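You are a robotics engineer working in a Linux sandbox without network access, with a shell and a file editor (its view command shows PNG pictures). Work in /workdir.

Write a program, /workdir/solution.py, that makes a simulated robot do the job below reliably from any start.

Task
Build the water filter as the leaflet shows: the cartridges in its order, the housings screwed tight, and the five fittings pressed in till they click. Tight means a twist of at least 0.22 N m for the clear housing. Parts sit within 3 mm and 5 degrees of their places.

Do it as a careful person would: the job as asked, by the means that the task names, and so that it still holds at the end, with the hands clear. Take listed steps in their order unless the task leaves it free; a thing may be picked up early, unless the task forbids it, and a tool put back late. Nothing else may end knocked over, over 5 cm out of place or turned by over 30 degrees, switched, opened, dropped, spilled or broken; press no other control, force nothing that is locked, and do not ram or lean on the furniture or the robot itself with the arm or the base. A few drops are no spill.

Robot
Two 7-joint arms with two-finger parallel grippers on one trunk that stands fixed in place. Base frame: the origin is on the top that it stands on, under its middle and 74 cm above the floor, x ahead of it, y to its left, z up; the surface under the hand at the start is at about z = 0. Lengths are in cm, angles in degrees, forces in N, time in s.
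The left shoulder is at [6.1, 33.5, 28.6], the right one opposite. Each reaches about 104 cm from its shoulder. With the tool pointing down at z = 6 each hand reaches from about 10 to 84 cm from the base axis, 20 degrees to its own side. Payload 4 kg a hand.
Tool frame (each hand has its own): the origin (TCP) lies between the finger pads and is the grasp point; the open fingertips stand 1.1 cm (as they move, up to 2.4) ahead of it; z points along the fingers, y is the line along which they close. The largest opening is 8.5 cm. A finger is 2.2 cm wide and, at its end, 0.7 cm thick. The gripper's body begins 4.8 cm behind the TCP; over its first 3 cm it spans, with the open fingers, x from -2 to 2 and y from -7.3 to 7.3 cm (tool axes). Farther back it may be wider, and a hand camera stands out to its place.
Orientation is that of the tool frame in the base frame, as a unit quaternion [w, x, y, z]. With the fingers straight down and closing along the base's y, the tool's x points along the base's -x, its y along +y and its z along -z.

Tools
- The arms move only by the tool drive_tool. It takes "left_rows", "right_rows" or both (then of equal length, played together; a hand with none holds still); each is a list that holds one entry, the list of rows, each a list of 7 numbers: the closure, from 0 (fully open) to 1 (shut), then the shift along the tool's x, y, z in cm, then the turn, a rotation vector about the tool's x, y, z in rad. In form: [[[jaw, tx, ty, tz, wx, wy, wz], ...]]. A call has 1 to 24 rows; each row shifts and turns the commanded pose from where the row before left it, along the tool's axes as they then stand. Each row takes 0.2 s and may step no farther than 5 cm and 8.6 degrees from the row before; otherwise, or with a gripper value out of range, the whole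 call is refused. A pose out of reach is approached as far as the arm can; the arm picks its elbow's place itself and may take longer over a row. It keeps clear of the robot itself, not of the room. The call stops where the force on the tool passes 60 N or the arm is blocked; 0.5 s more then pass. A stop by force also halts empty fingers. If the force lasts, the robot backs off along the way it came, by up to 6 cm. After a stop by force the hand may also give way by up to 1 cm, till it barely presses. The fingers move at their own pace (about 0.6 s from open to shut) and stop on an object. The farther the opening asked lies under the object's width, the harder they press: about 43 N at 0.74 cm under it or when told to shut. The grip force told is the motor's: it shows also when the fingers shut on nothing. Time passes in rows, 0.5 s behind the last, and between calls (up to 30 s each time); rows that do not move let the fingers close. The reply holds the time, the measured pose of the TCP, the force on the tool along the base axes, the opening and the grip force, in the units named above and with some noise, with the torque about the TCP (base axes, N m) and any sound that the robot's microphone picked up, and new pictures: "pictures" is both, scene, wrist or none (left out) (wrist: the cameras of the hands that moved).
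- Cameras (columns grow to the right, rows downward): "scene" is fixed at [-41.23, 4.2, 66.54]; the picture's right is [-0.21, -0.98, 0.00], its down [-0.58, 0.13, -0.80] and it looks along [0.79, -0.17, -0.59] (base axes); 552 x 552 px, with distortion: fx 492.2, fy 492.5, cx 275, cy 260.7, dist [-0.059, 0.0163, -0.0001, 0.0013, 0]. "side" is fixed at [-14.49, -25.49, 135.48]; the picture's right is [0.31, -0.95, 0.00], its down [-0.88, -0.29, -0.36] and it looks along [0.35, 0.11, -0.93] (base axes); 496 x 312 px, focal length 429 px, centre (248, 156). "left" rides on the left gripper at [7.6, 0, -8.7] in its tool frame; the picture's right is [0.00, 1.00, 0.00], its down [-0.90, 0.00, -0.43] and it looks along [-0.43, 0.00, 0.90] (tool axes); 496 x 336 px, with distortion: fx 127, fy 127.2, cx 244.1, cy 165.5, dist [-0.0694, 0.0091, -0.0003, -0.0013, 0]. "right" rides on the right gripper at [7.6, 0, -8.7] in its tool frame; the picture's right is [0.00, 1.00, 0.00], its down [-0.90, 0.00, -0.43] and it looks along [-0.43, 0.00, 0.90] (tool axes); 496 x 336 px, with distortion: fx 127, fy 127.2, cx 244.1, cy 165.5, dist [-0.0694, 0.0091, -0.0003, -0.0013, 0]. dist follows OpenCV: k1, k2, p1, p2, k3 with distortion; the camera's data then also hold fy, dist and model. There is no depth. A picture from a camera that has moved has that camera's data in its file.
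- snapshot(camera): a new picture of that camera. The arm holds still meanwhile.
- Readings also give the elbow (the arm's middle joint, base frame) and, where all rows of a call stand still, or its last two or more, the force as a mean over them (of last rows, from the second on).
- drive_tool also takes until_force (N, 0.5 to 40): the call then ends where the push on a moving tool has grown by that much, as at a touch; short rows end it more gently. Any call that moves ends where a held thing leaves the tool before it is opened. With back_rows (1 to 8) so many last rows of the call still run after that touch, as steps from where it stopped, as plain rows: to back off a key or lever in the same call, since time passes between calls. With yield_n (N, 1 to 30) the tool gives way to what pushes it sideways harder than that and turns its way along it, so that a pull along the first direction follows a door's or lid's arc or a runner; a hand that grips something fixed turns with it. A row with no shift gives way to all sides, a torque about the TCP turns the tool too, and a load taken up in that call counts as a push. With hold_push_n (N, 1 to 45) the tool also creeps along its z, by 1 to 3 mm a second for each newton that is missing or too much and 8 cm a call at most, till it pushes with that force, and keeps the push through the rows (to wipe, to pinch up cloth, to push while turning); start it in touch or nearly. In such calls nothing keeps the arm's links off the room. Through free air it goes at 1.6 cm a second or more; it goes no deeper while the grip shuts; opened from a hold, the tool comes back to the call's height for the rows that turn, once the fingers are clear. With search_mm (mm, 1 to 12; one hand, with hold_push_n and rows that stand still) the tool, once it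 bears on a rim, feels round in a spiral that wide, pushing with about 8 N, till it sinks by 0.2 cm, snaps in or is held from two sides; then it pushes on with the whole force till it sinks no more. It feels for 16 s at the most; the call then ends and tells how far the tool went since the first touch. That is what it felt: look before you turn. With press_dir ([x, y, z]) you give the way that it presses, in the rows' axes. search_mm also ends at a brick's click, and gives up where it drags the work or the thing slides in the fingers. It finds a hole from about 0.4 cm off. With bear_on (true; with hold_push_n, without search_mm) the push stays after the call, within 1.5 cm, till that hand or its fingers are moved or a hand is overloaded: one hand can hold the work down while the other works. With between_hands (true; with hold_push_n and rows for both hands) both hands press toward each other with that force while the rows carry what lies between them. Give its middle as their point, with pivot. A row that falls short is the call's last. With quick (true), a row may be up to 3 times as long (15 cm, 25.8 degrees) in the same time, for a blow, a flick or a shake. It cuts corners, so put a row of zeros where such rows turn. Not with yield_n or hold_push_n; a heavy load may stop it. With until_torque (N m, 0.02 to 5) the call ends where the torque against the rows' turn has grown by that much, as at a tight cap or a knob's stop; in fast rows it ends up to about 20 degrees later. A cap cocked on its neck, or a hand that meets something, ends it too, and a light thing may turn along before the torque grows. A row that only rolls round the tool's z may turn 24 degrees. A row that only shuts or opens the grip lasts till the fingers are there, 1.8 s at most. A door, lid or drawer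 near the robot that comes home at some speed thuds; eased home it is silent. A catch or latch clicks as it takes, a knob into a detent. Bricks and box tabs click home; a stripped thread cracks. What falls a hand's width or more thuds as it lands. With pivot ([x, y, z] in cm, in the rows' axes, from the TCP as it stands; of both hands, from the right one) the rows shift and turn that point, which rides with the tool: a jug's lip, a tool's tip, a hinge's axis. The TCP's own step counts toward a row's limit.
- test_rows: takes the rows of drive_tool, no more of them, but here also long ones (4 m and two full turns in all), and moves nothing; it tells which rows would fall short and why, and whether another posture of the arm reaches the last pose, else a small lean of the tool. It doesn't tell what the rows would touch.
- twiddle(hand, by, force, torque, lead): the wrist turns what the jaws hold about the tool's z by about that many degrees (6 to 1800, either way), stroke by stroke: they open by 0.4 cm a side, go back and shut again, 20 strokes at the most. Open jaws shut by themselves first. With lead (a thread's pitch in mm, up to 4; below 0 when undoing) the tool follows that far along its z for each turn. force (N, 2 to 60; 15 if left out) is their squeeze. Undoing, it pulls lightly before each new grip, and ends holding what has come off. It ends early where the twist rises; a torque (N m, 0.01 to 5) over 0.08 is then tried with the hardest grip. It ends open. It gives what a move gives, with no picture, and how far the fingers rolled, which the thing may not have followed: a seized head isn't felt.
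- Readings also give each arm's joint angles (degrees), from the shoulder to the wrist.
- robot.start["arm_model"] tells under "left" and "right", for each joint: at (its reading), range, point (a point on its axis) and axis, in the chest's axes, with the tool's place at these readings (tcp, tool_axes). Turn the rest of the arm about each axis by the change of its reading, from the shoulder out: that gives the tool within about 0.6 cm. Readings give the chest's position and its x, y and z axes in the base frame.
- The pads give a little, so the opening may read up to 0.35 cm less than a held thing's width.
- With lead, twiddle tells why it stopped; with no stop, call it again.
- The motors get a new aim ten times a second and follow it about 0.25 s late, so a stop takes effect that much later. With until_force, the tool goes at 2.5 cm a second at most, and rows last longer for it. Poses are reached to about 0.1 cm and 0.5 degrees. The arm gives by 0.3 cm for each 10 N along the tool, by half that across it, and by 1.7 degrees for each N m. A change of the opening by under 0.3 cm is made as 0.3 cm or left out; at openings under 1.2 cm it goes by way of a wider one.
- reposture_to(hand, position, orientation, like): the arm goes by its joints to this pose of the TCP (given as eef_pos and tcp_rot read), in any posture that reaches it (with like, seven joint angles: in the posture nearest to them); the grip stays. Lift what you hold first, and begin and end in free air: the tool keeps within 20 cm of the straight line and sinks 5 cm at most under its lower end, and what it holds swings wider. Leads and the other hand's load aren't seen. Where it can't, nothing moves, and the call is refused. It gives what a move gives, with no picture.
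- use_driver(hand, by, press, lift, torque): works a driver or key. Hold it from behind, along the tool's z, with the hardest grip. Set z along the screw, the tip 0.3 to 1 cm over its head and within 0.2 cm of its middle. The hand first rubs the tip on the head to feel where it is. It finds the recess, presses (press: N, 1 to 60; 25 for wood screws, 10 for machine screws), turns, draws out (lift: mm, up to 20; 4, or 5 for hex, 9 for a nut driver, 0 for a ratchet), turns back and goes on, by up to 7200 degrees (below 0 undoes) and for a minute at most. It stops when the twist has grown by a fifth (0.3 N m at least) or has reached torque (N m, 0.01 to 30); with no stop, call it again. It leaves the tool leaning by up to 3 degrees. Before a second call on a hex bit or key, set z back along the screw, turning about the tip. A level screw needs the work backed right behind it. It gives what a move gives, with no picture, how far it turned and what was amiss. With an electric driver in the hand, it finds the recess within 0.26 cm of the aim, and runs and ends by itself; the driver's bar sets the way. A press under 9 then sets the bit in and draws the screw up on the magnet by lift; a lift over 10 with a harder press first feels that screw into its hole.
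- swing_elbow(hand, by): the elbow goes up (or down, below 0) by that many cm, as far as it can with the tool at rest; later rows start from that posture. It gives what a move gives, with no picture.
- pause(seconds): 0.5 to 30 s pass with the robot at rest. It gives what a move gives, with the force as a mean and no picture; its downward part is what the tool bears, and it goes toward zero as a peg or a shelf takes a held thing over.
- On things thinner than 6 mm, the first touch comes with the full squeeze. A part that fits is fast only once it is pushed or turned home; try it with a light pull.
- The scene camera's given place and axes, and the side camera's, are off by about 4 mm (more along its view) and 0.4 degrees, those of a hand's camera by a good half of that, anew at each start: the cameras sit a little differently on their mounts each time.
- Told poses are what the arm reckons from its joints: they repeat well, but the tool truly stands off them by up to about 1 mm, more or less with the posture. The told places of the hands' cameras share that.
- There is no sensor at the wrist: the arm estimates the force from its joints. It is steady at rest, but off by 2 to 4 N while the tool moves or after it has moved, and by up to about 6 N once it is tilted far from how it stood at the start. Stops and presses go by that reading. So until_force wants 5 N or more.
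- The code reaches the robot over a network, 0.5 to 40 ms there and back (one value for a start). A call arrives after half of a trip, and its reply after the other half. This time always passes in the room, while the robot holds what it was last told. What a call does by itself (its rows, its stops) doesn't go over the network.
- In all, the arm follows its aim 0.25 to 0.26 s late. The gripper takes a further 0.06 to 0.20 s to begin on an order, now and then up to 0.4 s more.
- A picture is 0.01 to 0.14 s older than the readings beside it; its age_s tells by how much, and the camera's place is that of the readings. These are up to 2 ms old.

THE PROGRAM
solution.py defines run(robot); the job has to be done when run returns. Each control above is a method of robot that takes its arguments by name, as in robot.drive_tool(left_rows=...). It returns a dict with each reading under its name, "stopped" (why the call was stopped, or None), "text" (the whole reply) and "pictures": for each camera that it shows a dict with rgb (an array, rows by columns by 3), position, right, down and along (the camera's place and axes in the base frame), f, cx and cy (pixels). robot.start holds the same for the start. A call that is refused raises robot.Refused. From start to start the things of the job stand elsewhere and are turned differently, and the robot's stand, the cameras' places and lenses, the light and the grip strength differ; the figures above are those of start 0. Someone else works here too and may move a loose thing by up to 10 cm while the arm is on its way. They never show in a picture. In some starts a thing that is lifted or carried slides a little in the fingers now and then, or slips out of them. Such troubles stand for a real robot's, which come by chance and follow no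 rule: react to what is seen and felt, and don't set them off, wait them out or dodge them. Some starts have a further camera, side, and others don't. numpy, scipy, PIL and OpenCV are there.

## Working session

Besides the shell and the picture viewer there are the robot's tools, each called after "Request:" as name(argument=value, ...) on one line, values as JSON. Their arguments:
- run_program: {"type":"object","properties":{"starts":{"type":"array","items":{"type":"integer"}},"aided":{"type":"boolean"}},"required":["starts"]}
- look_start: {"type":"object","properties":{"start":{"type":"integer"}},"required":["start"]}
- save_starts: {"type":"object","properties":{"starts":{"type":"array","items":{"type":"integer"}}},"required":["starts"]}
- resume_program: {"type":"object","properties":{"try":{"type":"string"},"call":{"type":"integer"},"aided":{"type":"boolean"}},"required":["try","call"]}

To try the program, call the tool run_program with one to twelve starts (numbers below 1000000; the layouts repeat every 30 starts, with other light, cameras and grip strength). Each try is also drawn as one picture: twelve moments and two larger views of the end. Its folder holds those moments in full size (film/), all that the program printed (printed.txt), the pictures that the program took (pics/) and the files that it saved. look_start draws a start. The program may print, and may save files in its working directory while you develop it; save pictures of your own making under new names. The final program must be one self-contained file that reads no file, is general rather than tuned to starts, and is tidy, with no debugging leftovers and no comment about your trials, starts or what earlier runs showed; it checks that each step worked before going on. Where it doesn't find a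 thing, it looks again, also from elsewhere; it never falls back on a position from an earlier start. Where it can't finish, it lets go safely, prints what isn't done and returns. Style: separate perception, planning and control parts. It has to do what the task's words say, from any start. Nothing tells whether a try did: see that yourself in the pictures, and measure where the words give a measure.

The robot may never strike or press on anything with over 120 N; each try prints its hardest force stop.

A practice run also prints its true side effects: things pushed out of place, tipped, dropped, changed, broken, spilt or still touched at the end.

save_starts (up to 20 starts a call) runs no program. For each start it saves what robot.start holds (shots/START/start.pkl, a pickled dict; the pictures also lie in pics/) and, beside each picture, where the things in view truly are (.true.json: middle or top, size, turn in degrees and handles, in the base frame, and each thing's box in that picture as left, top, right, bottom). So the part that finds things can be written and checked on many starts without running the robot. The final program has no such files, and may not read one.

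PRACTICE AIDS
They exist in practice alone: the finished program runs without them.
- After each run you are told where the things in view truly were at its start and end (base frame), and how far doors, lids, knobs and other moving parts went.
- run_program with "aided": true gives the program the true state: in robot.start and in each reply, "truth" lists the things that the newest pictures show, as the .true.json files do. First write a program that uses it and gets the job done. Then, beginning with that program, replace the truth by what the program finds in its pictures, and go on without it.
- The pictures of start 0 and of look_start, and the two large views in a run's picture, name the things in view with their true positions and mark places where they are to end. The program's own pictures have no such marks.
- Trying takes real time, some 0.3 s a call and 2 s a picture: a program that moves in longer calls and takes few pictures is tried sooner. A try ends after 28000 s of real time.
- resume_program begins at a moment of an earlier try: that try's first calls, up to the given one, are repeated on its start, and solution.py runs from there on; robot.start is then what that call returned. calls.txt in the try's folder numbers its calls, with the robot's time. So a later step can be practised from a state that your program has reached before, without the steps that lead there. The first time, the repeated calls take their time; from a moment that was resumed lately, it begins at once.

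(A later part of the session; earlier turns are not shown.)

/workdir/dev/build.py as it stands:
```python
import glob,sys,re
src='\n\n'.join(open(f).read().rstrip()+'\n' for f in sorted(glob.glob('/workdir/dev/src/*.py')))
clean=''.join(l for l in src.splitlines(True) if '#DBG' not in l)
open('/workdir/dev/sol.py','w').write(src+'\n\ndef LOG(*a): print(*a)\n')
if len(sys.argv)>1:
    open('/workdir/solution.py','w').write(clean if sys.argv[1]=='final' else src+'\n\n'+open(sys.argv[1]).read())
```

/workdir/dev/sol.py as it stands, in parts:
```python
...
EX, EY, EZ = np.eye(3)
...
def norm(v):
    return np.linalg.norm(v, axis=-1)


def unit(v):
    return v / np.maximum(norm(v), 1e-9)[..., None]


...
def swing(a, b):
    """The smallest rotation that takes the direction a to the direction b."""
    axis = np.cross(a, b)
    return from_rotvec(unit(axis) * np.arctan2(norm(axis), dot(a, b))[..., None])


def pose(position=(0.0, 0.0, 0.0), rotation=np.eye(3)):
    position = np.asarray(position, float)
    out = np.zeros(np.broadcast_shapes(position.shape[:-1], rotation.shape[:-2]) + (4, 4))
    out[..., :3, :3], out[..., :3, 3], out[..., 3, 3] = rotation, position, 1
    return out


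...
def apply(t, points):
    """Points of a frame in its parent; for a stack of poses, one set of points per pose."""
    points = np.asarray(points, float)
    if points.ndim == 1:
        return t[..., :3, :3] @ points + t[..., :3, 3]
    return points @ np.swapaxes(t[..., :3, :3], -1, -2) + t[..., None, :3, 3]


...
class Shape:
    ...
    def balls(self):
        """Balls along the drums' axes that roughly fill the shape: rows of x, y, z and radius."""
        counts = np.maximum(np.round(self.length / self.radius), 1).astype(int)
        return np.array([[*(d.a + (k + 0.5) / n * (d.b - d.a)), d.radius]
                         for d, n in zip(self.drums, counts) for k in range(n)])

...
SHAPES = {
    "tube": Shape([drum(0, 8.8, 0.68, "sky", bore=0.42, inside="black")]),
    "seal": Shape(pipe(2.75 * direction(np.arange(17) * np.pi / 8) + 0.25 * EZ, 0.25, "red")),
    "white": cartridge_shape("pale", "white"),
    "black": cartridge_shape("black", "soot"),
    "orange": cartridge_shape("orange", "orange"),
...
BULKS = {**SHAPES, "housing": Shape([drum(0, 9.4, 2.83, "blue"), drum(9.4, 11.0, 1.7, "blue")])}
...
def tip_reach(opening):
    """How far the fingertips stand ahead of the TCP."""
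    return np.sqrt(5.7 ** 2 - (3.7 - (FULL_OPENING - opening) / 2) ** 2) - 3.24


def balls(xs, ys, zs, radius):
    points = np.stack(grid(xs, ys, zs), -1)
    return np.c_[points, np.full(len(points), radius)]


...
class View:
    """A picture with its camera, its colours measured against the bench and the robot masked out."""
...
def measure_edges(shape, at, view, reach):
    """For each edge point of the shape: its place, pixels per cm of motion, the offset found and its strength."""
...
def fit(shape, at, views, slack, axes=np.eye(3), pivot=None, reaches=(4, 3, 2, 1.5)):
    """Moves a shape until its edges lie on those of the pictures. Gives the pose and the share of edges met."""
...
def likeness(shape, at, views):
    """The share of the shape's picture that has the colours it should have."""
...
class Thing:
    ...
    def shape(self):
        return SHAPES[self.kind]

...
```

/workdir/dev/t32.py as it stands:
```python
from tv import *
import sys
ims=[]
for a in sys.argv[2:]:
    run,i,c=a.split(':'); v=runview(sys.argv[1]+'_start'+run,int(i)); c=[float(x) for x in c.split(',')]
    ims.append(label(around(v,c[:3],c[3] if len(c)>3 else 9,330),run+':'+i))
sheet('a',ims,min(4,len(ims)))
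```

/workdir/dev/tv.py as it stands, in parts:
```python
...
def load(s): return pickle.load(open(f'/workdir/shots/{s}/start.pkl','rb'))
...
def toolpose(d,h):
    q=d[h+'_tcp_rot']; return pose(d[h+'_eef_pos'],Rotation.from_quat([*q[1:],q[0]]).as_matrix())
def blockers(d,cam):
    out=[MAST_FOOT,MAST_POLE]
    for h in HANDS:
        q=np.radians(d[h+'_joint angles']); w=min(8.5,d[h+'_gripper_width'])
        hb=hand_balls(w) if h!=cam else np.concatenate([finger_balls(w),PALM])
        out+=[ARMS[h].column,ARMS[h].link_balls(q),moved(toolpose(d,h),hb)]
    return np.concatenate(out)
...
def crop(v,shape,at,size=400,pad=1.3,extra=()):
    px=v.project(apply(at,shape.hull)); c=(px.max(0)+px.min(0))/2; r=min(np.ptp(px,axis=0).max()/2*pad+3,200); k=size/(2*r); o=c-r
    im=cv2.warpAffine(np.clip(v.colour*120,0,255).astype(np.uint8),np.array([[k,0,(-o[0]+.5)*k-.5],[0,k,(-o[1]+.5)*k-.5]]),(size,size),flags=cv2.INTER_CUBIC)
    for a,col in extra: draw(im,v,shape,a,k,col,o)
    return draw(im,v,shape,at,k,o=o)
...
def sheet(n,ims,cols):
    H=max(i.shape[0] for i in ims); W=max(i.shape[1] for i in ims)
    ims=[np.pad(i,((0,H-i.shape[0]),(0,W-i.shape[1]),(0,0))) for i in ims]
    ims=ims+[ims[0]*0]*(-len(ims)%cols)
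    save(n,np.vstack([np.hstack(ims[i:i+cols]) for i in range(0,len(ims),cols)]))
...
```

```bash
cd /workdir/dev; ./lg 028_start15 672 716 q | cut -c1-170; ./lg 028_start16 780 806 s
```

```text
#672 l n7 {uf8.0} t1007 p[40.24,17.11,4.79] F[1.0,-0.8,1.5] w4.05 q[23,34,-2,119,2,27,55]
#673 l n5 {uf8.0} t1008 p[40.28,17.09,3.61] F[1.6,-0.6,0.5] w4.05 q[23,35,-2,119,3,26,56]
#674 l n1 t1009 p[40.28,17.09,3.6] F[1.5,-0.8,0.8] w1.87 q[23,36,-2,119,3,26,56]
grasp width 1.87 of 1.84 error [-0.01 0. -0.03] force [1.5 -0.8 0.8] grip 57.2
#675 l n4 t1011 p[40.24,17.05,8.06] F[1.7,-0.4,0.4] w1.87 q[22,30,-3,117,2,34,56]
#676 l n11 t1014 p[13.98,10.9,12.41] F[1.1,-1.0,1.6] w1.87 q[45,24,-16,124,-6,53,34]
#677 view 163 left
#678 l n8 t1016 p[19.04,13.91,11.41] F[1.0,-0.8,1.2] w1.87 q[49,24,2,124,-8,53,-10]
#679 view 164 left
in hand 0.06 free 0.06 change [0. -0. 0.01] pitch -0.0 width 1.87
#680 l n7 t1018 p[18.0,7.5,9.81] F[1.2,-0.4,1.5] w1.87 q[70,18,6,134,-4,28,-60]
#681 view 165 left
in hand 0.14 free 0.33 change [0.02 0. 0.1 ] pitch 3.2 width 1.87
mouth support 0.61 off axis [-0.01 0.06] singles [-0.03 -0.02]0.68 [0.03 0.02]0.65 [0.02 0. ]0.57
#682 l n1 t1019 p[18.09,7.52,9.27] F[2.9,-1.0,2.7] w1.87 q[64,20,4,132,-8,30,-54]
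#683 l n1 {uf7.0} t1020 p[18.01,7.57,8.84] F[0.3,0.0,1.9] w1.87 q[64,21,3,133,-9,29,-53]
#684 l n2 {uf7.0} t1020 p[18.16,7.52,8.28] F[1.6,0.1,-0.3] w1.87 q[63,22,3,133,-9,28,-53]
lined up [0.05 0. 4.58] lean 0.5
#685 l n8 {uf7.0} t1023 p[18.11,7.47,7.06] F[2.0,-0.2,1.1] w1.87 q[63,24,2,133,-10,25,-52]
entered False [0. -0.05 3.36] force [2. -0.2 1.1]
#686 l n1 {uf7.0} t1023 p[18.11,7.47,7.07] F[1.8,-0.1,1.1] w1.87 q[63,24,2,133,-10,25,-52]
down [0.06 -0.04 3.37] force [1.8 -0.1 1.1] tips 4.55
#687 l n1 t1024 p[18.11,7.47,7.07] F[2.0,-0.1,1.3] w3.47 q[63,24,2,133,-10,25,-52]
#688 l n4 t1026 p[18.4,7.46,12.0] F[2.0,-0.2,-0.4] w3.47 q[64,16,4,130,-7,36,-54]
#689 l n1 t1027 p[17.96,7.46,13.09] F[1.8,0.2,0.7] w0.0 q[70,13,6,131,-2,36,-62]
#690 l n1 t1028 p[17.94,7.61,12.81] F[2.7,0.0,1.3] w0.0 q[69,14,6,131,-2,35,-62]
#691 l n5 {uf8.0} t1029 p[17.89,7.45,10.39] F[1.6,-0.6,3.0] w0.0 q[68,17,5,133,-4,29,-61]
#692 l n5 {uf8.0} t1031 p[17.95,7.52,9.13] F[0.6,-0.5,1.5] w0.0 q[69,20,5,134,-4,27,-61]
#693 l n7 {uf7.0} t1033 p[17.97,7.57,8.43] F[1.5,0.5,2.1] w0.0 q[68,21,5,134,-4,25,-61] !r7 touch; the commanded pose now lies on the row's line,as far along as the tool 
press push 0 off [0.02 0.05 0.4 ] w 0.0 clicks 0
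#694 l n1 t1033 p[17.99,7.39,8.4] F[0.5,-1.2,10.2] w0.0 q[68,21,4,134,-4,25,-60]
press push 8 off [0.04 -0.13 0.37] w 0.0 clicks 0
#695 l n1 t1034 p[18.0,7.2,8.37] F[-1.3,-4.4,20.0] w0.0 q[68,21,4,134,-4,25,-60]
press push 18 off [0.05 -0.32 0.34] w 0.0 clicks 0
#696 l n1 t1035 p[18.01,7.05,8.25] F[-0.9,-7.0,28.6] w0.0 q[67,21,4,134,-5,24,-60]
press push 26 off [0.06 -0.47 0.22] w 0.0 clicks 0
#697 l n1 t1035 p[18.03,7.09,8.23] F[-1.8,-10.7,38.7] w0.0 q[67,21,3,135,-5,23,-60]
press push 37 off [0.08 -0.43 0.2 ] w 0.0 clicks 0
#698 l n1 t1036 p[18.03,7.14,8.22] F[-2.2,-14.3,48.5] w0.0 q[66,21,3,136,-5,22,-59]
press push 46 off [0.08 -0.38 0.19] w 0.0 clicks 0
#699 l n1 t1037 p[18.03,7.17,8.21] F[-2.3,-16.5,52.7] w0.0 q[66,21,3,136,-5,21,-59]
press push 51 off [0.08 -0.35 0.18] w 0.0 clicks 0
#700 l n1 t1038 p[17.74,8.69,8.44] F[2.3,0.3,2.9] w0.0 q[68,20,5,136,-4,24,-60]
#701 l n1 t1038 p[17.74,8.62,9.06] F[1.2,-0.6,0.6] w0.0 q[68,19,5,136,-3,25,-61]
#702 l n3 t1039 p[17.95,7.51,13.19] F[2.2,-0.3,-0.1] w0.0 q[70,13,6,131,-2,36,-63]
#703 l n2 t1040 p[13.38,1.06,10.92] F[2.4,0.3,-0.3] w0.0 q[80,21,4,125,-2,35,-75]
#704 view 166 left
inspect plug score 0.51 off [0.06 -0.12 -0. ] lean 0.0
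PRINT the plug: no click was heard
#705 l n11 t1043 p[17.93,7.25,13.24] F[1.4,-0.9,1.3] w0.0 q[55,22,-18,120,12,51,8]
#706 l n1 t1044 p[17.91,7.33,12.98] F[0.6,-0.9,1.9] w0.0 q[56,22,-18,121,13,51,8]
#707 l n5 {uf8.0} t1046 p[17.93,7.8,10.45] F[2.2,0.3,2.2] w0.0 q[56,25,-17,123,15,46,6]
#708 l n5 {uf8.0} t1047 p[17.9,8.11,9.42] F[1.7,-0.1,2.1] w0.0 q[56,26,-16,124,16,43,5]
#709 l n8 {uf7.0} t1049 p[17.86,8.04,7.9] F[1.9,0.1,1.2] w0.0 q[57,28,-15,125,17,40,4]
press push 0 off [-0.04 -0.03 -0.31] w 0.0 clicks 0
#710 l n1 t1050 p[17.86,8.14,7.47] F[0.5,-1.2,1.2] w0.0 q[58,29,-14,125,16,40,4]
press push 0 off [-0.04 0.07 -0.74] w 0.0 clicks 0
#711 l n1 t1051 p[17.85,8.09,7.68] F[1.8,-0.9,0.5] w0.0 q[58,28,-14,126,16,39,5]
#712 l n1 t1051 p[17.85,8.14,9.52] F[1.1,-1.0,0.8] w0.0 q[57,26,-16,125,15,43,6]
#713 l n3 t1052 p[17.95,7.26,13.32] F[2.2,0.1,0.9] w0.0 q[56,22,-17,120,12,52,8]
#714 l n3 t1054 p[14.1,10.45,13.42] F[1.6,-1.2,1.5] w0.0 q[40,24,-23,122,-3,55,30]
#715 view 167 left
inspect plug score 0.51 off [0.01 -0.11 -0. ] lean 0.0
PRINT the plug: no click was heard
#716 l n12 t1057 p[18.23,7.55,13.35] F[0.5,0.7,1.1] w0.0 q[52,17,-2,126,-13,44,-44]
in hand 0.59 free 0.73 change [-0.03 0. -0.04] pitch -0.3 width 1.85
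remedy clear_way left
remedy raise_elbow left
in hand 0.09 free 0.36 change [0.03 0. 0.64] pitch 6.2 width 1.85
mouth support 0.68 off axis [0. -0.02] singles [-0.04 0.04]0.75 [0.01 -0.01]0.72 [0. -0.07]0.70
lined up [-0.02 0.04 4.59] lean 0.4
#792 l n8 {uf7.0} t1237 p[21.72,15.52,7.74] F[1.0,2.1,0.1] w1.85 !r6 touch; the commanded pose now lies on the row's line,as far along as the tool got
entered True [-0.04 0.01 4.16] force [1. 2.1 0.1]
#793 l n3 {'hold_push_n': 10,'search_mm': 4,'press_dir': [-0.8060280163850918,-0.003995192158534666,0.5918638992555051]} t1252 p[21.56,14.64,6.51] F[0.1,3.1,-0.3] w1.85 the left tool went si
entered False [-0.3 -0.72 2.99] force [0.1 3.1 -0.3]
down [-0.33 -0.72 2.99] force [0.1 3.1 -0.3] tips 4.20
press push 0 off [-0.03 -0.01 -0.24] w 0.0 clicks 0
press push -1 off [0.06 0.02 -0.57] w 0.0 clicks 0
inspect plug score 0.48 off [0.06 -0.14 -0. ] lean 0.0
PRINT the plug: no click was heard
```

```bash
cd /workdir/dev; python3 t32.py 028 15:165:18,7.5,4.5,4 15:166:18,7.5,4.5,4 15:167:18,7.5,4.5,4 15:168:18,7.5,4.5,4; ./lg 028_start16 785 806 | cut -c1-200; ls ../runs/028_start15 | head -20
```

```text
#785 swing l n0 {'by': 1.0292193316682443} t1224 p[35.86,18.21,12.91] F[-1.0,1.7,-0.7] w1.85
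#786 l n24 t1230 p[26.7,18.88,29.21] F[0.8,3.0,-3.1] w1.85
#787 l n9 t1232 p[21.94,15.91,9.18] F[1.8,3.1,-1.8] w1.85
#788 view 153 left
in hand 0.09 free 0.36 change [0.03 0. 0.64] pitch 6.2 width 1.85
mouth support 0.68 off axis [0. -0.02] singles [-0.04 0.04]0.75 [0.01 -0.01]0.72 [0. -0.07]0.70
#789 l n1 t1233 p[21.78,15.5,9.27] F[0.8,3.2,-0.5] w1.85
#790 l n2 {uf7.0} t1234 p[21.79,15.47,8.63] F[0.0,1.0,-0.4] w1.85
#791 l n1 {uf7.0} t1235 p[21.74,15.54,8.16] F[0.7,2.9,-1.7] w1.85
lined up [-0.02 0.04 4.59] lean 0.4
#792 l n8 {uf7.0} t1237 p[21.72,15.52,7.74] F[1.0,2.1,0.1] w1.85 !r6 touch; the commanded pose now lies on the row's line,as far along as the tool got
entered True [-0.04 0.01 4.16] force [1. 2.1 0.1]
#793 l n3 {'hold_push_n': 10,'search_mm': 4,'press_dir': [-0.8060280163850918,-0.003995192158534666,0.5918638992555051]} t1252 p[21.56,14.64,6.51] F[0.1,3.1,-0.3] w1.85 the left tool went si
entered False [-0.3 -0.72 2.99] force [0.1 3.1 -0.3]
down [-0.33 -0.72 2.99] force [0.1 3.1 -0.3] tips 4.20
#794 l n1 t1253 p[21.56,14.64,6.51] F[0.1,3.3,-0.8] w3.46
#795 l n4 t1254 p[19.87,10.95,9.3] F[-1.5,2.2,-1.7] w3.46
#796 l n6 t1256 p[22.33,16.23,13.14] F[-0.9,3.2,0.6] w0.0
#797 l n1 t1257 p[22.34,16.31,12.76] F[-0.9,2.5,0.2] w0.0
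#798 l n5 {uf8.0} t1259 p[22.72,17.32,10.54] F[0.9,3.5,-0.7] w0.0
#799 l n5 {uf8.0} t1260 p[22.98,17.67,9.39] F[0.8,2.4,-2.2] w0.0
#800 l n8 {uf7.0} t1262 p[22.93,17.69,8.03] F[0.0,2.6,1.2] w0.0
press push 0 off [-0.03 -0.01 -0.24] w 0.0 clicks 0
#801 l n1 t1263 p[23.02,17.72,7.7] F[-0.1,2.1,0.0] w0.0
press push -1 off [0.06 0.02 -0.57] w 0.0 clicks 0
#802 l n1 t1264 p[23.03,17.71,7.87] F[-0.7,1.4,-0.3] w0.0
#803 l n1 t1264 p[23.02,17.72,9.41] F[1.4,2.3,-1.6] w0.0
#804 l n3 t1266 p[22.27,16.17,13.04] F[-1.7,0.8,-1.7] w0.0
#805 l n2 t1268 p[20.91,11.37,10.26] F[-0.7,3.1,-0.6] w0.0
#806 view 154 left
inspect plug score 0.48 off [0.06 -0.14 -0. ] lean 0.0
PRINT the plug: no click was heard
calls.txt
ckpt
film
film.png
log.txt
paths.pkl
pics
printed.txt
solution.py
views
```

View /workdir/v/a.png

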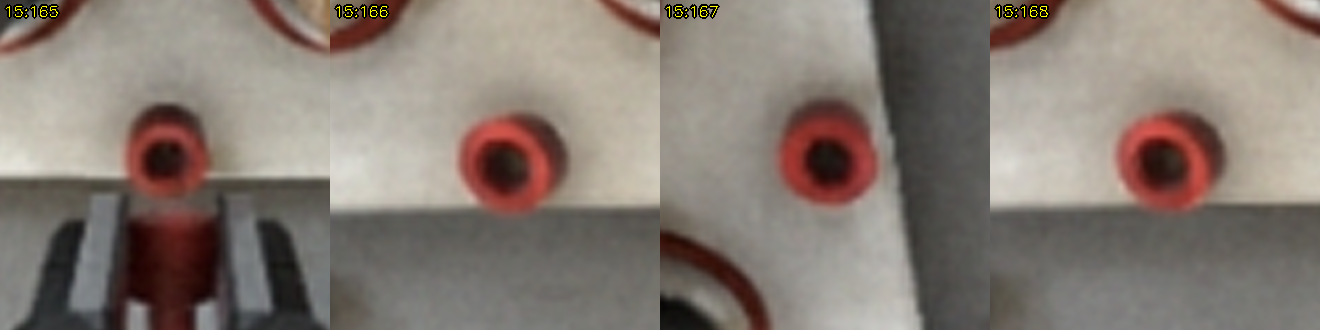

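```bash
cd /workdir/dev; ./lg 028_start15 646 672 s | cut -c1-200;  grep -n "view" ../runs/028_start15/log.txt | awk '{if($2>"#645" && $2<"#680" && length($2)==4) print $2,$4}' | tr '\n' ' '; echo; ./lg 028_start16 753 785 s | cut -c1-200; grep -n "view" ../runs/028_start16/log.txt | awk '{if($2>"#752" && $2<"#790" && length($2)==4) print $2,$4}' | tr '\n' ' '
```

```text
SEAT 15 the plug call 646 t 963 cpu 202
locate plug score 0.89 newest 0.81 lean 180 at [42. 16.99 1.3 ] moved [-0.05 -0.02 0. ]
locate plug score 0.66 newest 0.41 lean 180 at [42.02 17. 1.3 ] moved [0.02 0.01 0. ]
take plug left cost 8.1 pitch 150 width 0.96 open 3.2 via [40.59 19.04 1.22]
grasp width 0.99 of 0.96 error [0. -0. -0.02] force [3.3 -2.1 1.6] grip 56.0
in hand 0.49 free 0.63 change [-0.01 0. -0.1 ] pitch -0.5 width 0.99
#659 l n5 {uf7.0} t982 p[40.67,20.4,3.56] F[1.2,-1.0,3.4] w0.99 !r5 touch; the commanded pose now lies on the row's line,as far along as the tool got
locate plug score 0.40 newest 0.40 lean 90 at [40.88 16.5 0.92] moved [0.42 -1.25 0. ]
locate plug score 0.39 newest 0.70 lean 0 at [40.27 17.1 1.3 ] moved [-0.61 0.6 0.38]
locate plug score 0.48 newest 0.52 lean 0 at [40.29 17.08 1.3 ] moved [0.02 -0.02 0. ]
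take plug left cost 1.7 pitch 0 width 1.84 open 4.0 via None
#648 157 #650 158 #657 159 #665 160 #668 161 #670 162 #677 163 #679 164 
SEAT 15 the plug call 753 t 1180 cpu 150
locate plug score 0.91 newest 0.83 lean 180 at [50.94 5.13 1.3 ] moved [-0.11 0.13 -0. ]
locate plug score 0.88 newest 0.78 lean 180 at [50.95 5.15 1.3 ] moved [0.01 0.02 0. ]
take plug left cost 10.6 pitch 135 width 1.84 open 4.0 via [34.42 -2.09 1.22]
grasp width 1.89 of 1.84 error [0.01 0.01 -0.01] force [-0.3 2.8 -2. ] grip 48.6
in hand 0.39 free 0.59 change [-0.03 0. -0.18] pitch -2.0 width 1.89
locate plug score 0.82 newest 0.75 lean 90 at [32.92 -1.65 0.92] moved [-0.17 0.38 0. ]
locate plug score 0.90 newest 0.95 lean 90 at [32.92 -1.66 0.92] moved [-0. -0.01 -0. ]
take plug left cost 11.4 pitch 60 width 1.84 open 4.0 via None
grasp width 1.85 of 1.84 error [-0.01 -0.03 -0.03] force [-1.9 0. -1.6] grip 48.4
in hand 0.59 free 0.73 change [-0.03 0. -0.04] pitch -0.3 width 1.85
remedy clear_way left
remedy raise_elbow left
#756 146 #758 147 #766 148 #773 149 #775 150 #782 151 #784 152 #788 153 
```

```bash
cd /workdir/dev; python3 t32.py 028 15:158:42,17,1.3,3 15:159:40.6,19,3,4 15:160:40.3,17.1,1.3,3 15:161:40.3,17.1,1.3,3 15:162:40.3,17.1,1.3,3 16:151:32,0,6,6 16:153:22.7,17.5,5,5 16:154:22.7,17.5,4,6
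```

```text
(no output)
```

View /workdir/v/a.png

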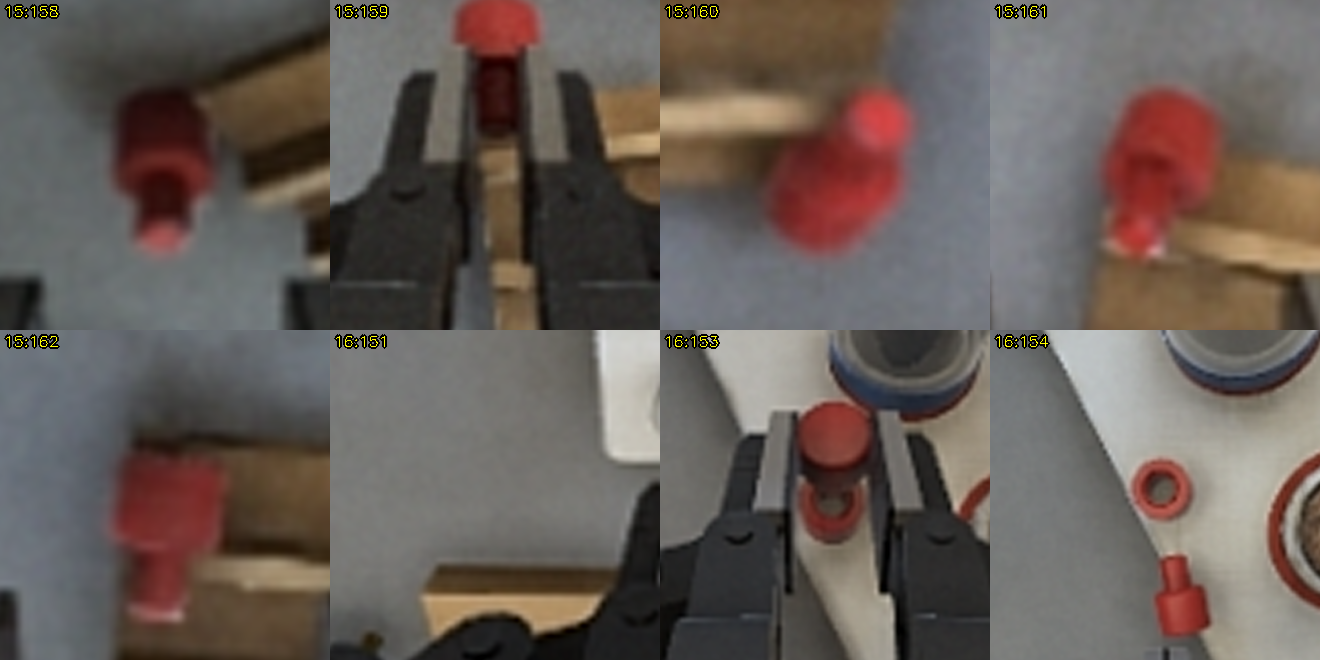

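```bash
cd /workdir/dev; cat > t34.py <<'E'
import pickle,glob,sys,numpy as np
np.set_printoptions(precision=1,suppress=True)
for d in sorted(glob.glob(f'/workdir/runs/{sys.argv[1]}_start*')):
    out=[]
    for k in ('00','15'):
        f=glob.glob(d+f'/ckpt/{k}_*.pkl')
        if not f: continue
        c=pickle.load(open(f[0],'rb'))
        out.append({n:(a[:2,3].round(1).tolist(),round(float(np.degrees(np.arctan2(a[1,0],a[0,0]))))) for n,a in c['world']['racks'].items()})
    print(d[-2:],out[0],'' if out[0]==out[-1] else out[-1])
E
python3 t34.py 028; python3 - <<'E'
import pickle,numpy as np,cv2
ims=[]
for r,v in (('16',152),('16',153),('15',163),('15',165)):
    p=pickle.load(open(f'/workdir/runs/028_start{r}/views/{v:03d}.pkl','rb'))['picture']['rgb']
    ims.append(cv2.resize(p[150:250,204:284],None,fx=4,fy=4,interpolation=cv2.INTER_CUBIC))
p=pickle.load(open(f'/workdir/runs/028_start15/views/157.pkl','rb'))['picture']['rgb']
top=np.hstack(ims); b=cv2.resize(p,None,fx=1.5,fy=1.5); b=np.pad(b,((0,0),(0,top.shape[1]-b.shape[1]),(0,0)))
cv2.imwrite('/workdir/v/a.png',np.vstack([top,b])[...,::-1])
E
```

```text
12 {'seal': ([39.9, 29.2], 82), 'spare': ([42.9, -3.8], 90), 'tube': ([20.9, 35.2], 8)} 
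13 {'seal': ([34.0, 4.5], 136), 'spare': ([54.0, -14.5], 136), 'tube': ([17.0, 3.5], 46)} 
14 {'seal': ([43.7, 29.1], 94), 'spare': ([43.2, -3.9], 90), 'tube': ([27.2, 39.1], 174)} {'seal': ([50.7, 29.1], 92), 'spare': ([43.2, -3.9], 90), 'tube': ([27.7, 38.6], 0)}
15 {'seal': ([37.2, 28.9], 92), 'spare': ([38.2, -3.6], 90), 'tube': ([22.7, 37.9], 172)} {'seal': ([37.8, -9.8], 92), 'spare': ([38.2, -3.6], 90), 'tube': ([22.7, 37.9], 172)}
16 {'seal': ([44.7, 40.6], 84), 'spare': ([43.2, 6.1], 90), 'tube': ([29.7, 51.1], 162)} {'seal': ([43.0, 5.9], 90), 'spare': ([44.2, 20.3], 82), 'tube': ([29.7, 51.1], 162)}
17 {'seal': ([42.8, -2.6], 88), 'spare': ([43.3, -33.6], 90), 'tube': ([18.8, 8.9], 22)} 
18 {'seal': ([43.4, 42.5], 84), 'spare': ([43.4, 6.0], 90), 'tube': ([28.4, 46.0], 178)} 
19 {'seal': ([41.2, 23.2], 92), 'spare': ([43.2, -13.8], 90), 'tube': ([22.2, 27.2], 170)} {'seal': ([41.8, 21.4], 90), 'spare': ([43.2, -13.8], 90), 'tube': ([22.2, 27.2], 170)}
20 {'seal': ([41.4, 28.1], 92), 'spare': ([43.4, -3.4], 90), 'tube': ([28.4, 37.1], 168)} {'seal': ([41.1, 27.1], 94), 'spare': ([43.4, -3.4], 90), 'tube': ([28.4, 37.1], 168)}
21 {'seal': ([43.5, 20.2], 86), 'spare': ([43.0, -13.8], 90), 'tube': ([30.5, 30.7], 168)} 
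22 {'seal': ([41.0, 19.2], 88), 'spare': ([43.0, -13.8], 90), 'tube': ([26.0, 25.7], 6)} 
23 {'seal': ([45.2, 15.2], 84), 'spare': ([43.2, -13.8], 90), 'tube': ([29.2, 26.2], 10)} 
```

View /workdir/v/a.png

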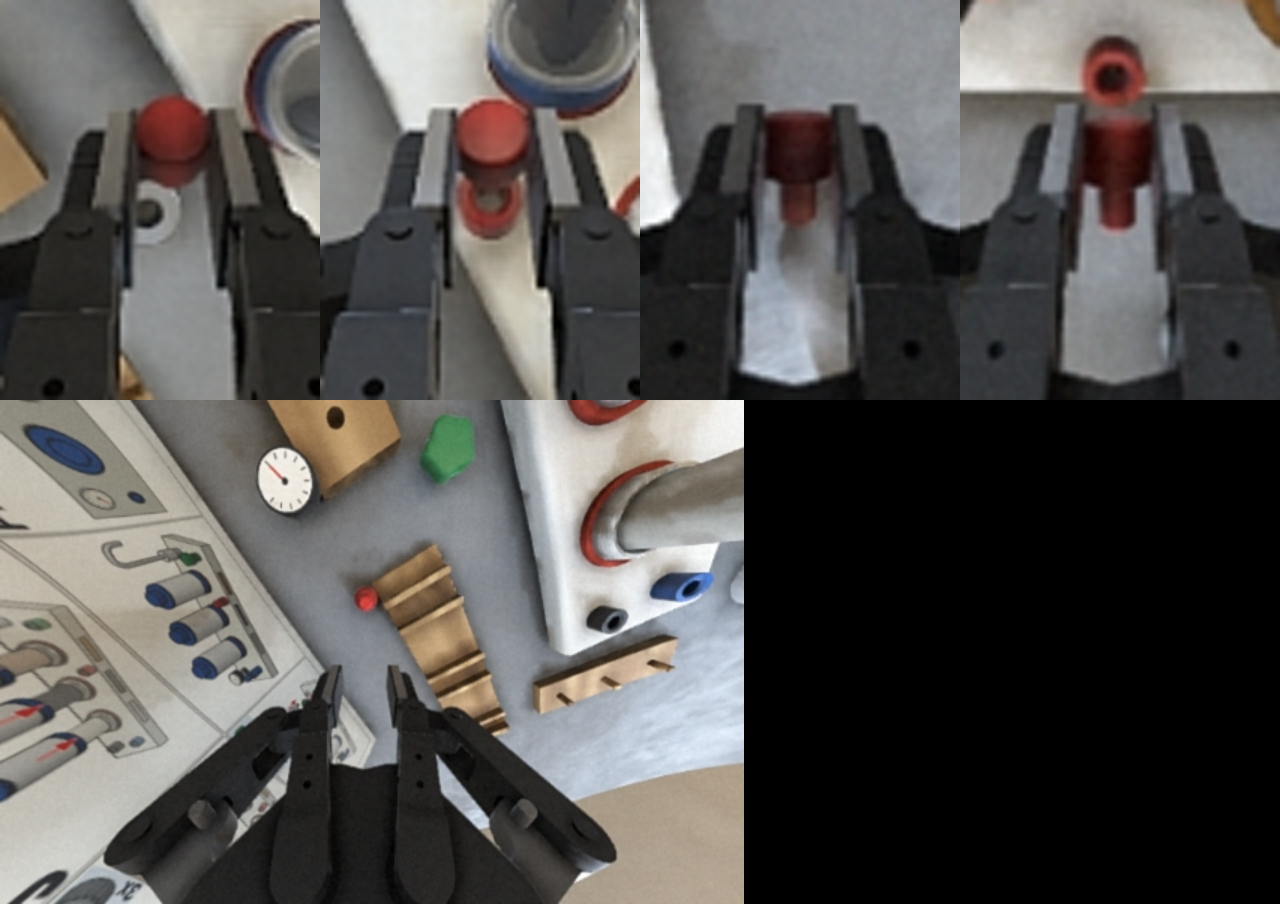

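```bash
cd /workdir/dev; cat tv.py | head -60; cat t33.py
```

```text
import pickle,numpy as np,cv2,time,json,glob
import sol
from sol import *
np.set_printoptions(precision=2,suppress=True,linewidth=200)
def load(s): return pickle.load(open(f'/workdir/shots/{s}/start.pkl','rb'))
D0=load(0)
ARMS={h:Arm(D0['arm_model'][h],np.array(D0['chest position'])) for h in HANDS}
BENCH0=np.c_[box_points((0,-50),(56,50),2.),np.zeros(28*50)]
def toolpose(d,h):
    q=d[h+'_tcp_rot']; return pose(d[h+'_eef_pos'],Rotation.from_quat([*q[1:],q[0]]).as_matrix())
def blockers(d,cam):
    out=[MAST_FOOT,MAST_POLE]
    for h in HANDS:
        q=np.radians(d[h+'_joint angles']); w=min(8.5,d[h+'_gripper_width'])
        hb=hand_balls(w) if h!=cam else np.concatenate([finger_balls(w),PALM])
        out+=[ARMS[h].column,ARMS[h].link_balls(q),moved(toolpose(d,h),hb)]
    return np.concatenate(out)
def startviews(s):
    d=load(s); return {c:View(p,blockers(d,c),BENCH0,c) for c,p in d['pictures'].items()}
def capview(n,cam):
    d=pickle.load(open(f'/workdir/cap/{n}.pkl','rb')); return View(d,blockers(d,cam),BENCH0,cam)
def show(v,k=1,gain=120):
    return np.ascontiguousarray(cv2.resize(np.clip(v.colour*gain,0,255).astype(np.uint8),None,fx=k,fy=k,interpolation=cv2.INTER_CUBIC))
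def masked(v,k=1):
    im=show(v,k); m=cv2.resize((v.depth<900).astype(np.uint8),None,fx=3*k,fy=3*k,interpolation=cv2.INTER_NEAREST)[:im.shape[0],:im.shape[1]]>0
    im[m]=im[m]*0.6+np.array([0,90,0]); return im
def draw(im,v,shape,at,k=1,col=(255,255,0),o=(0,0)):
    p=apply(at,shape.edges(apply(inverse(at),v.eye),0.25)[0])
    for q in (v.project(p[v.sees(p)])-o+.5)*k-.5: cv2.circle(im,(int(round(q[0])),int(round(q[1]))),0 if k<4 else 1,col,-1)
    return im
def crop(v,shape,at,size=400,pad=1.3,extra=()):
    px=v.project(apply(at,shape.hull)); c=(px.max(0)+px.min(0))/2; r=min(np.ptp(px,axis=0).max()/2*pad+3,200); k=size/(2*r); o=c-r
    im=cv2.warpAffine(np.clip(v.colour*120,0,255).astype(np.uint8),np.array([[k,0,(-o[0]+.5)*k-.5],[0,k,(-o[1]+.5)*k-.5]]),(size,size),flags=cv2.INTER_CUBIC)
    for a,col in extra: draw(im,v,shape,a,k,col,o)
    return draw(im,v,shape,at,k,o=o)
def save(n,im): cv2.imwrite(f'/workdir/v/{n}.png',im[:,:,::-1])
def sheet(n,ims,cols):
    H=max(i.shape[0] for i in ims); W=max(i.shape[1] for i in ims)
    ims=[np.pad(i,((0,H-i.shape[0]),(0,W-i.shape[1]),(0,0))) for i in ims]
    ims=ims+[ims[0]*0]*(-len(ims)%cols)
    save(n,np.vstack([np.hstack(ims[i:i+cols]) for i in range(0,len(ims),cols)]))
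def label(im,t,y=16): cv2.putText(im,t,(3,y),0,.5,(0,0,0),3); cv2.putText(im,t,(3,y),0,.5,(255,255,0),1); return im
def truth(s):
    th={}
    for f in glob.glob(f'/workdir/shots/{s%30}/pics/*.true.json'):
        for t in json.load(open(f))['things']: th[(t['name'],tuple(t['centre']))]=t
    return list(th.values())
def mounted(n,cam,mount):
    v=capview(n,cam); v.frame=v.told@mount; return v
def around(v,c,r,size=460):
    px=v.project(np.array(c,float)); rr=r*v.scale(np.array(c,float)); k=size/(2*rr); o=px-rr
    return cv2.warpAffine(np.clip(v.colour*120,0,255).astype(np.uint8),np.array([[k,0,(-o[0]+.5)*k-.5],[0,k,(-o[1]+.5)*k-.5]]),(size,size),flags=cv2.INTER_CUBIC)
def runview(run,i,mounts=None):
    d=pickle.load(open(f'/workdir/runs/{run}/views/{i:03d}.pkl','rb'))
    v=View(d['picture'],blockers(d['state'],d['camera']),d['bench'].astype(float),d['camera']); v.state=d['state']; v.n=i; v.call=d['call']
    v.frame=v.told@(d['mount'] if mounts is None else mounts.get(d['camera'],np.eye(4))); return v
def runviews(run): return [runview(run,i) for i in range(len(glob.glob(f'/workdir/runs/{run}/views/*.pkl')))]
def ortho(views,at,z=0,low=(-62,-38),high=(62,48),cell=.2):
    xs,ys=np.meshgrid(np.arange(low[0],high[0],cell),np.arange(high[1],low[1],-cell)); P=apply(at,np.stack([xs,ys,xs*0+z],-1).reshape(-1,3))
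    tot=0;W=0
from tv import *
import sys
ims=[]
for a in sys.argv[3:]:
    run,i,c=a.split(':'); vs=[runview(sys.argv[1]+'_start'+run,int(j)) for j in i.split(',')]; c=np.array([float(x) for x in c.split(',')]); kind=sys.argv[2]
    plan=Plan(vs,c[:2]-11,c[:2]+11,0.3); near=norm((plan.points-c)[...,:2])<3
    f=search(kind,plan,[(0.,near,RESTS[kind])],2); sc,at=f[0]; v=vs[-1]; sh=SHAPES[kind]
    a2,sup=fit(sh,at,[v],[0]*6,reaches=(1.5,)); a3,s3=fit(sh,at,[v],[.5,.5,.5,.1,.1,.1])
    print(a,np.array([s for s,_ in f]),'sup %.2f like %.2f free %.2f'%(sup,likeness(sh,at,[v]),s3),(a3-at)[:3,3],np.degrees(lean(a3)).round())
    ims.append(label(crop(v,sh,at,330),run+':'+i))
sheet('a',ims,min(4,len(ims)))
```

```bash
cd /workdir/dev; python3 build.py; cat > t35.py <<'E'
from tv import *
import sys
# replay check_grip: run:view:kind
def held_at(d,kind):
    L=d['load'][:,:3]; B=BULKS[kind].balls()[:,:3]
    tool=toolpose(d['state'],d['camera'])
    if kind in('tap','seal'):
        R=Rotation.align_vectors(L-L.mean(0),B-B.mean(0))[0].as_matrix()
    else:
        R=swing(EZ,unit(L[-1]-L[0]))
    return pose(L.mean(0)-R@B.mean(0),R),tool
def loaded(run,i):
    d=pickle.load(open(f'/workdir/runs/{run}/views/{i:03d}.pkl','rb')); load=d['load']; eye=np.r_[d['picture']['position'],0]
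    b=np.concatenate([blockers(d['state'],d['camera']),eye+(load-eye)*(1+1.5*load[:,3]/norm((load-eye)[:,:3]))[:,None]])
    v=View(d['picture'],b,d['bench'].astype(float),d['camera']); v.frame=v.told@d['mount']; return v,d
if __name__=='__main__':
  ims=[]
  for a in sys.argv[1:]:
    run,i,kind=a.split(':'); v,d=loaded('028_start'+run,int(i)); at,tool=held_at(d,kind); shape=SHAPES[kind]
    pads=apply(tool,(tip_reach(d['state'][d['camera']+'_gripper_width'])-0.6)*EZ)
    same,sup=fit(shape,at,[v],[0]*6,tool[:3,:3],pads,(2,1.5)); slid,b=fit(shape,same,[v],[0.15,0,0.6,0,0.15,0],tool[:3,:3],pads,(7,4,2.5,1.5))
    print(a,sup,b,len(measure_edges(shape,at,v,2)[0]),likeness(shape,at,[v]),likeness(shape,slid,[v]))
    ims+=[crop(v,shape,at,320),crop(v,shape,slid,320)]
  sheet('a',ims,4)
E
python3 t35.py 16:152:plug 16:153:plug
```

```text
16:152:plug 0.5583839013191416 0.70598716367441 21 0.9749442338943481 0.9583210945129395
16:153:plug 0.04516260606447012 0.41701789285239055 13 0.9244636297225952 0.8962580561637878
```

View /workdir/v/a.png

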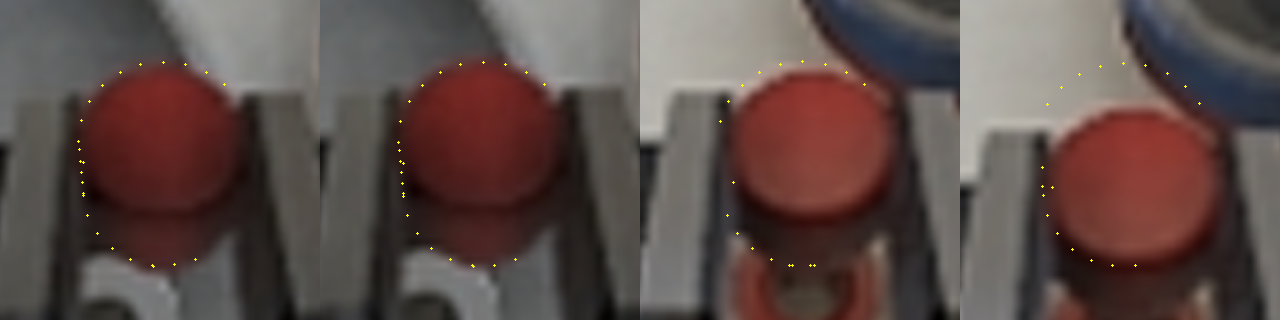

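```bash
cd /workdir/dev; awk '/^ *#[0-9]/{n=$1} /PRINT|SEAT 12/{print n, substr($0,1,120)}' ../runs/028_start14/log.txt | uniq -f1 -c | head -12; N=$(grep "SEAT 12" ../runs/028_start14/log.txt | awk '{print $9}'); echo $N; ./lg 028_start14 $N $((N+75)) sM | cut -c1-230 | head -50
```

```text
      1 #168 PRINT the seal of socket 3: the left arm was stopped on its way: stopped in row 6 (left hand): the held thing left the t
      1 #487 SEAT 12 the housing of socket 1 call 487 t 673 cpu 79
      1 #537 PRINT the housing of socket 1: reposture_to was refused: it found no way there; nothing moved
      1 #572 PRINT the housing of socket 1: it doesn't run down its thread
      1 #579 PRINT the housing of socket 1: the part slipped out
      3 #638 PRINT the housing of socket 1: the part is no longer where it was
      1 #671 PRINT GAVE UP the housing of socket 1
      1 #687 PRINT the housing of socket 2: the part is no longer where it was
      1 #847 PRINT the plug: reposture_to was refused: it found no way there; nothing moved
      1 #991 PRINT the gauge: no click was heard
      1 #1067 PRINT the tap: no grip is free
      3 #1080 PRINT the tap: the part is no longer where it was
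487
SEAT 12 the housing of socket 1 call 487 t 673 cpu 79
locate housing score 0.39 newest 0.35 lean 90 at [9.12 -8.57 2.8 ] moved [0.15 0. 0. ]
locate housing score 0.42 newest 0.42 lean 90 at [9.09 -8.58 2.8 ] moved [-0.03 -0.01 0. ]
take housing left cost 3.5 pitch 90 width 5.66 open 7.9 via [35.47 63.42 2.8 ]
grasp width 5.66 of 5.66 error [0. 0.05 0.01] force [-1. 1.4 -0.6] grip 58.0
remedy clear_way left
remedy raise_elbow left
remedy clear_way left
remedy detour left
remedy clear_way left
in hand 0.15 free 0.26 change [0.07 0. -0.14] pitch -1.7 width 5.66
#504 l n5 {uf7.0} t706 p[35.46,58.01,3.56] F[0.9,0.8,0.2] M-0.15 w5.62 !r5 touch; the commanded pose now lies on the row's line,as far along as the tool got
locate housing score 0.46 newest 0.42 lean 90 at [35.87 57.97 2.81] moved [0.41 -0.04 0. ]
locate housing score 0.40 newest 0.26 lean 90 at [35.86 57.98 2.81] moved [-0.02 0.01 0. ]
take housing left cost 4.7 pitch 60 width 5.66 open 7.9 via [35.44 57.92 0. ]
grasp width 5.66 of 5.66 error [-0.01 -0.06 0.04] force [-0.8 1.5 0.3] grip 57.3
in hand 0.12 free 0.36 change [-0.18 0. 0. ] pitch 0.7 width 5.66
locate housing score 0.49 newest 0.44 lean 0 at [35.29 57.7 5.51] moved [-0.2 -0.23 0. ]
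locate housing score 0.43 newest 0.32 lean 0 at [35.3 57.73 5.51] moved [0.01 0.03 0. ]
take housing left cost 1.7 pitch 0 width 3.4 open 5.6 via None
grasp width 3.31 of 3.40 error [0.03 0.02 -0.04] force [-0.6 -0.3 0.7] grip 57.9
in hand 0.28 free 0.37 change [-0.01 -0. 0.12] pitch -1.8 width 3.31
remedy clear_way left
remedy raise_elbow left
remedy clear_way left
remedy detour left
remedy clear_way left
remedy reposture left
PRINT the housing of socket 1: reposture_to was refused: it found no way there; nothing moved
in hand 0.26 free 0.37 change [0. 0. -0.11] pitch -1.6 width 3.31
locate housing score 0.53 newest 0.48 lean 1 at [50.44 52.83 5.53] moved [-0.05 -0.08 0. ]
locate housing score 0.48 newest 0.38 lean 1 at [50.42 52.86 5.53] moved [-0.02 0.03 0. ]
take housing left cost 1.8 pitch 0 width 3.4 open 5.6 via None
grasp width 3.27 of 3.40 error [-0.05 -0.01 -0.09] force [-0.1 0.1 -1. ] grip 57.3
in hand 0.29 free 0.35 change [-0.02 0. 0.16] pitch -0.9 width 3.27
in hand 0.31 free 0.36 change [-0.04 0. 0.21] pitch -0.4 width 3.27
```

```bash
cd /workdir/dev; ./lg 028_start16 336 372 | cut -c1-170 | head -50; ./lg 028_start16 112 119 | cut -c1-170
```

```text
#336 l n13 t424 p[48.23,55.86,11.65] F[0.8,1.2,0.1] w6.05
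#337 view 71 left
locate white score 0.50 newest 0.46 lean 0 at [45.99 57.69 3.6 ] moved [-0.01 0.1 0. ]
#338 l n4 t426 p[45.52,55.5,12.13] F[0.2,1.4,-0.4] w6.05
#339 view 72 left
locate white score 0.52 newest 0.49 lean 0 at [45.96 57.66 3.6 ] moved [-0.03 -0.03 0. ]
take white left cost 1.6 pitch 15 width 3.84 open 6.0 via None
#340 l n1 t427 p[45.38,55.61,11.86] F[-1.7,1.4,-1.3] w6.05
#341 l n9 {uf8.0} t429 p[45.7,56.64,7.57] F[1.0,1.6,0.2] w6.05
#342 l n5 {uf8.0} t431 p[45.77,57.05,6.41] F[1.7,0.6,0.1] w6.05
#343 l n1 t432 p[45.77,57.05,6.36] F[1.4,-0.7,0.4] w3.81
grasp width 3.81 of 3.84 error [-0.02 0.03 0.05] force [1.4 -0.7 0.4] grip 49.1
#344 l n4 t433 p[45.75,56.95,10.88] F[1.8,-0.6,0.0] w3.81
#345 l n7 t435 p[39.14,42.83,17.21] F[0.7,1.3,-1.5] w0.0 heard: thud | !r6 the held thing left the tool
PRINT the white cartridge of socket 1: the left arm was stopped on its way: !r6 the held thing left the tool
#346 l n2 t436 p[39.09,42.79,22.24] F[-0.4,0.0,-0.2] w0.0
#347 l n2 t437 p[39.21,45.95,16.78] F[1.4,-1.0,1.4] w0.0
#348 view 73 left
#349 l n5 t439 p[45.57,54.74,11.43] F[-0.5,-1.3,-1.8] w0.0 heard: thud,thud
#350 view 74 left
#351 l n5 t443 p[33.37,40.55,14.04] F[1.2,0.8,-1.1] w0.0
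#352 view 75 left
#353 l n15 t451 p[-10.27,78.61,21.81] F[-0.2,-0.3,-0.5] w0.0
#354 r n3 t453 p[44.02,-21.0,16.82] F[-0.4,-0.7,0.3] w6.12
#355 r n3 t454 p[43.27,-7.57,16.76] F[0.7,-1.1,0.7] w6.12
#356 r n3 t455 p[38.44,4.97,16.62] F[0.0,-0.9,1.1] w6.12
#357 r n3 t456 p[30.36,15.56,16.53] F[0.7,0.0,1.0] w6.12
#358 r n2 t457 p[28.24,17.57,10.62] F[0.3,-0.7,0.7] w6.12
#359 view 76 right
locate white score 0.41 newest 0.38 lean 90 at [25.19 24.81 4.7 ] moved [-0.05 -0.01 0. ]
#360 r n3 t462 p[27.55,20.87,16.5] F[-1.0,-2.0,0.8] w6.12
#361 r n3 t464 p[25.13,26.89,16.1] F[0.1,-0.6,0.5] w6.12
#362 r n1 t464 p[25.09,26.85,11.91] F[-0.3,-0.7,-0.7] w6.12
#363 view 77 right
locate white score 0.22 newest 0.06 lean 90 at [25.19 24.81 4.7 ] moved [0. -0.01 0. ]
#364 r n3 t466 p[26.25,24.12,14.89] F[-0.5,-0.5,-0.1] w6.12
#365 r n2 t467 p[26.64,22.33,16.87] F[0.0,-0.5,0.5] w6.12
#366 view 78 right
#367 r n3 t469 p[19.9,14.39,17.31] F[-1.5,0.4,1.7] w6.12
#368 r n2 t470 p[18.87,13.09,11.32] F[0.3,-0.2,2.1] w6.12
#369 view 79 right
PRINT the white cartridge of socket 1: the part is no longer where it was
#370 l n19 t479 p[35.91,31.48,10.31] F[-0.8,1.1,-1.0] w6.12
#371 view 80 left
locate white score 0.13 newest 0.12 lean 90 at [29.9 26.51 4.7 ] moved [-0.09 -0.15 -0. ]
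#372 l n2 t480 p[39.22,29.93,15.1] F[-1.8,0.7,-1.2] w6.12
#112 l n6 {uf8.0} t140 p[48.22,41.78,5.35] F[2.0,2.2,-1.0] w2.24
#113 l n6 {uf8.0} t142 p[48.1,41.82,4.06] F[2.7,1.8,1.9] w2.24
#114 l n5 {uf5} t143 p[48.13,41.83,4.04] F[3.1,0.5,2.1] w2.24 !r5 touch; the commanded pose now lies on the row's line,as far along as the tool got
#115 l n1 t144 p[48.12,41.82,4.07] F[2.8,-0.2,1.9] w0.66
grasp width 0.66 of 0.65 error [-0. -0.03 0.02] force [2.8 -0.2 1.9] grip 48.0
#116 l n4 t146 p[48.09,41.83,8.48] F[1.0,-0.4,0.6] w0.66
#117 l n8 t147 p[36.52,21.35,14.23] F[2.1,-0.6,1.0] w0.0 heard: thud | !r8 the held thing left the tool
PRINT the seal of socket 2: the left arm was stopped on its way: !r8 the held thing left the tool
#118 l n2 t148 p[36.51,21.29,19.25] F[1.8,1.6,-0.9] w0.0
#119 l n1 t150 p[35.69,17.6,16.83] F[0.5,-1.6,0.7] w0.0
```

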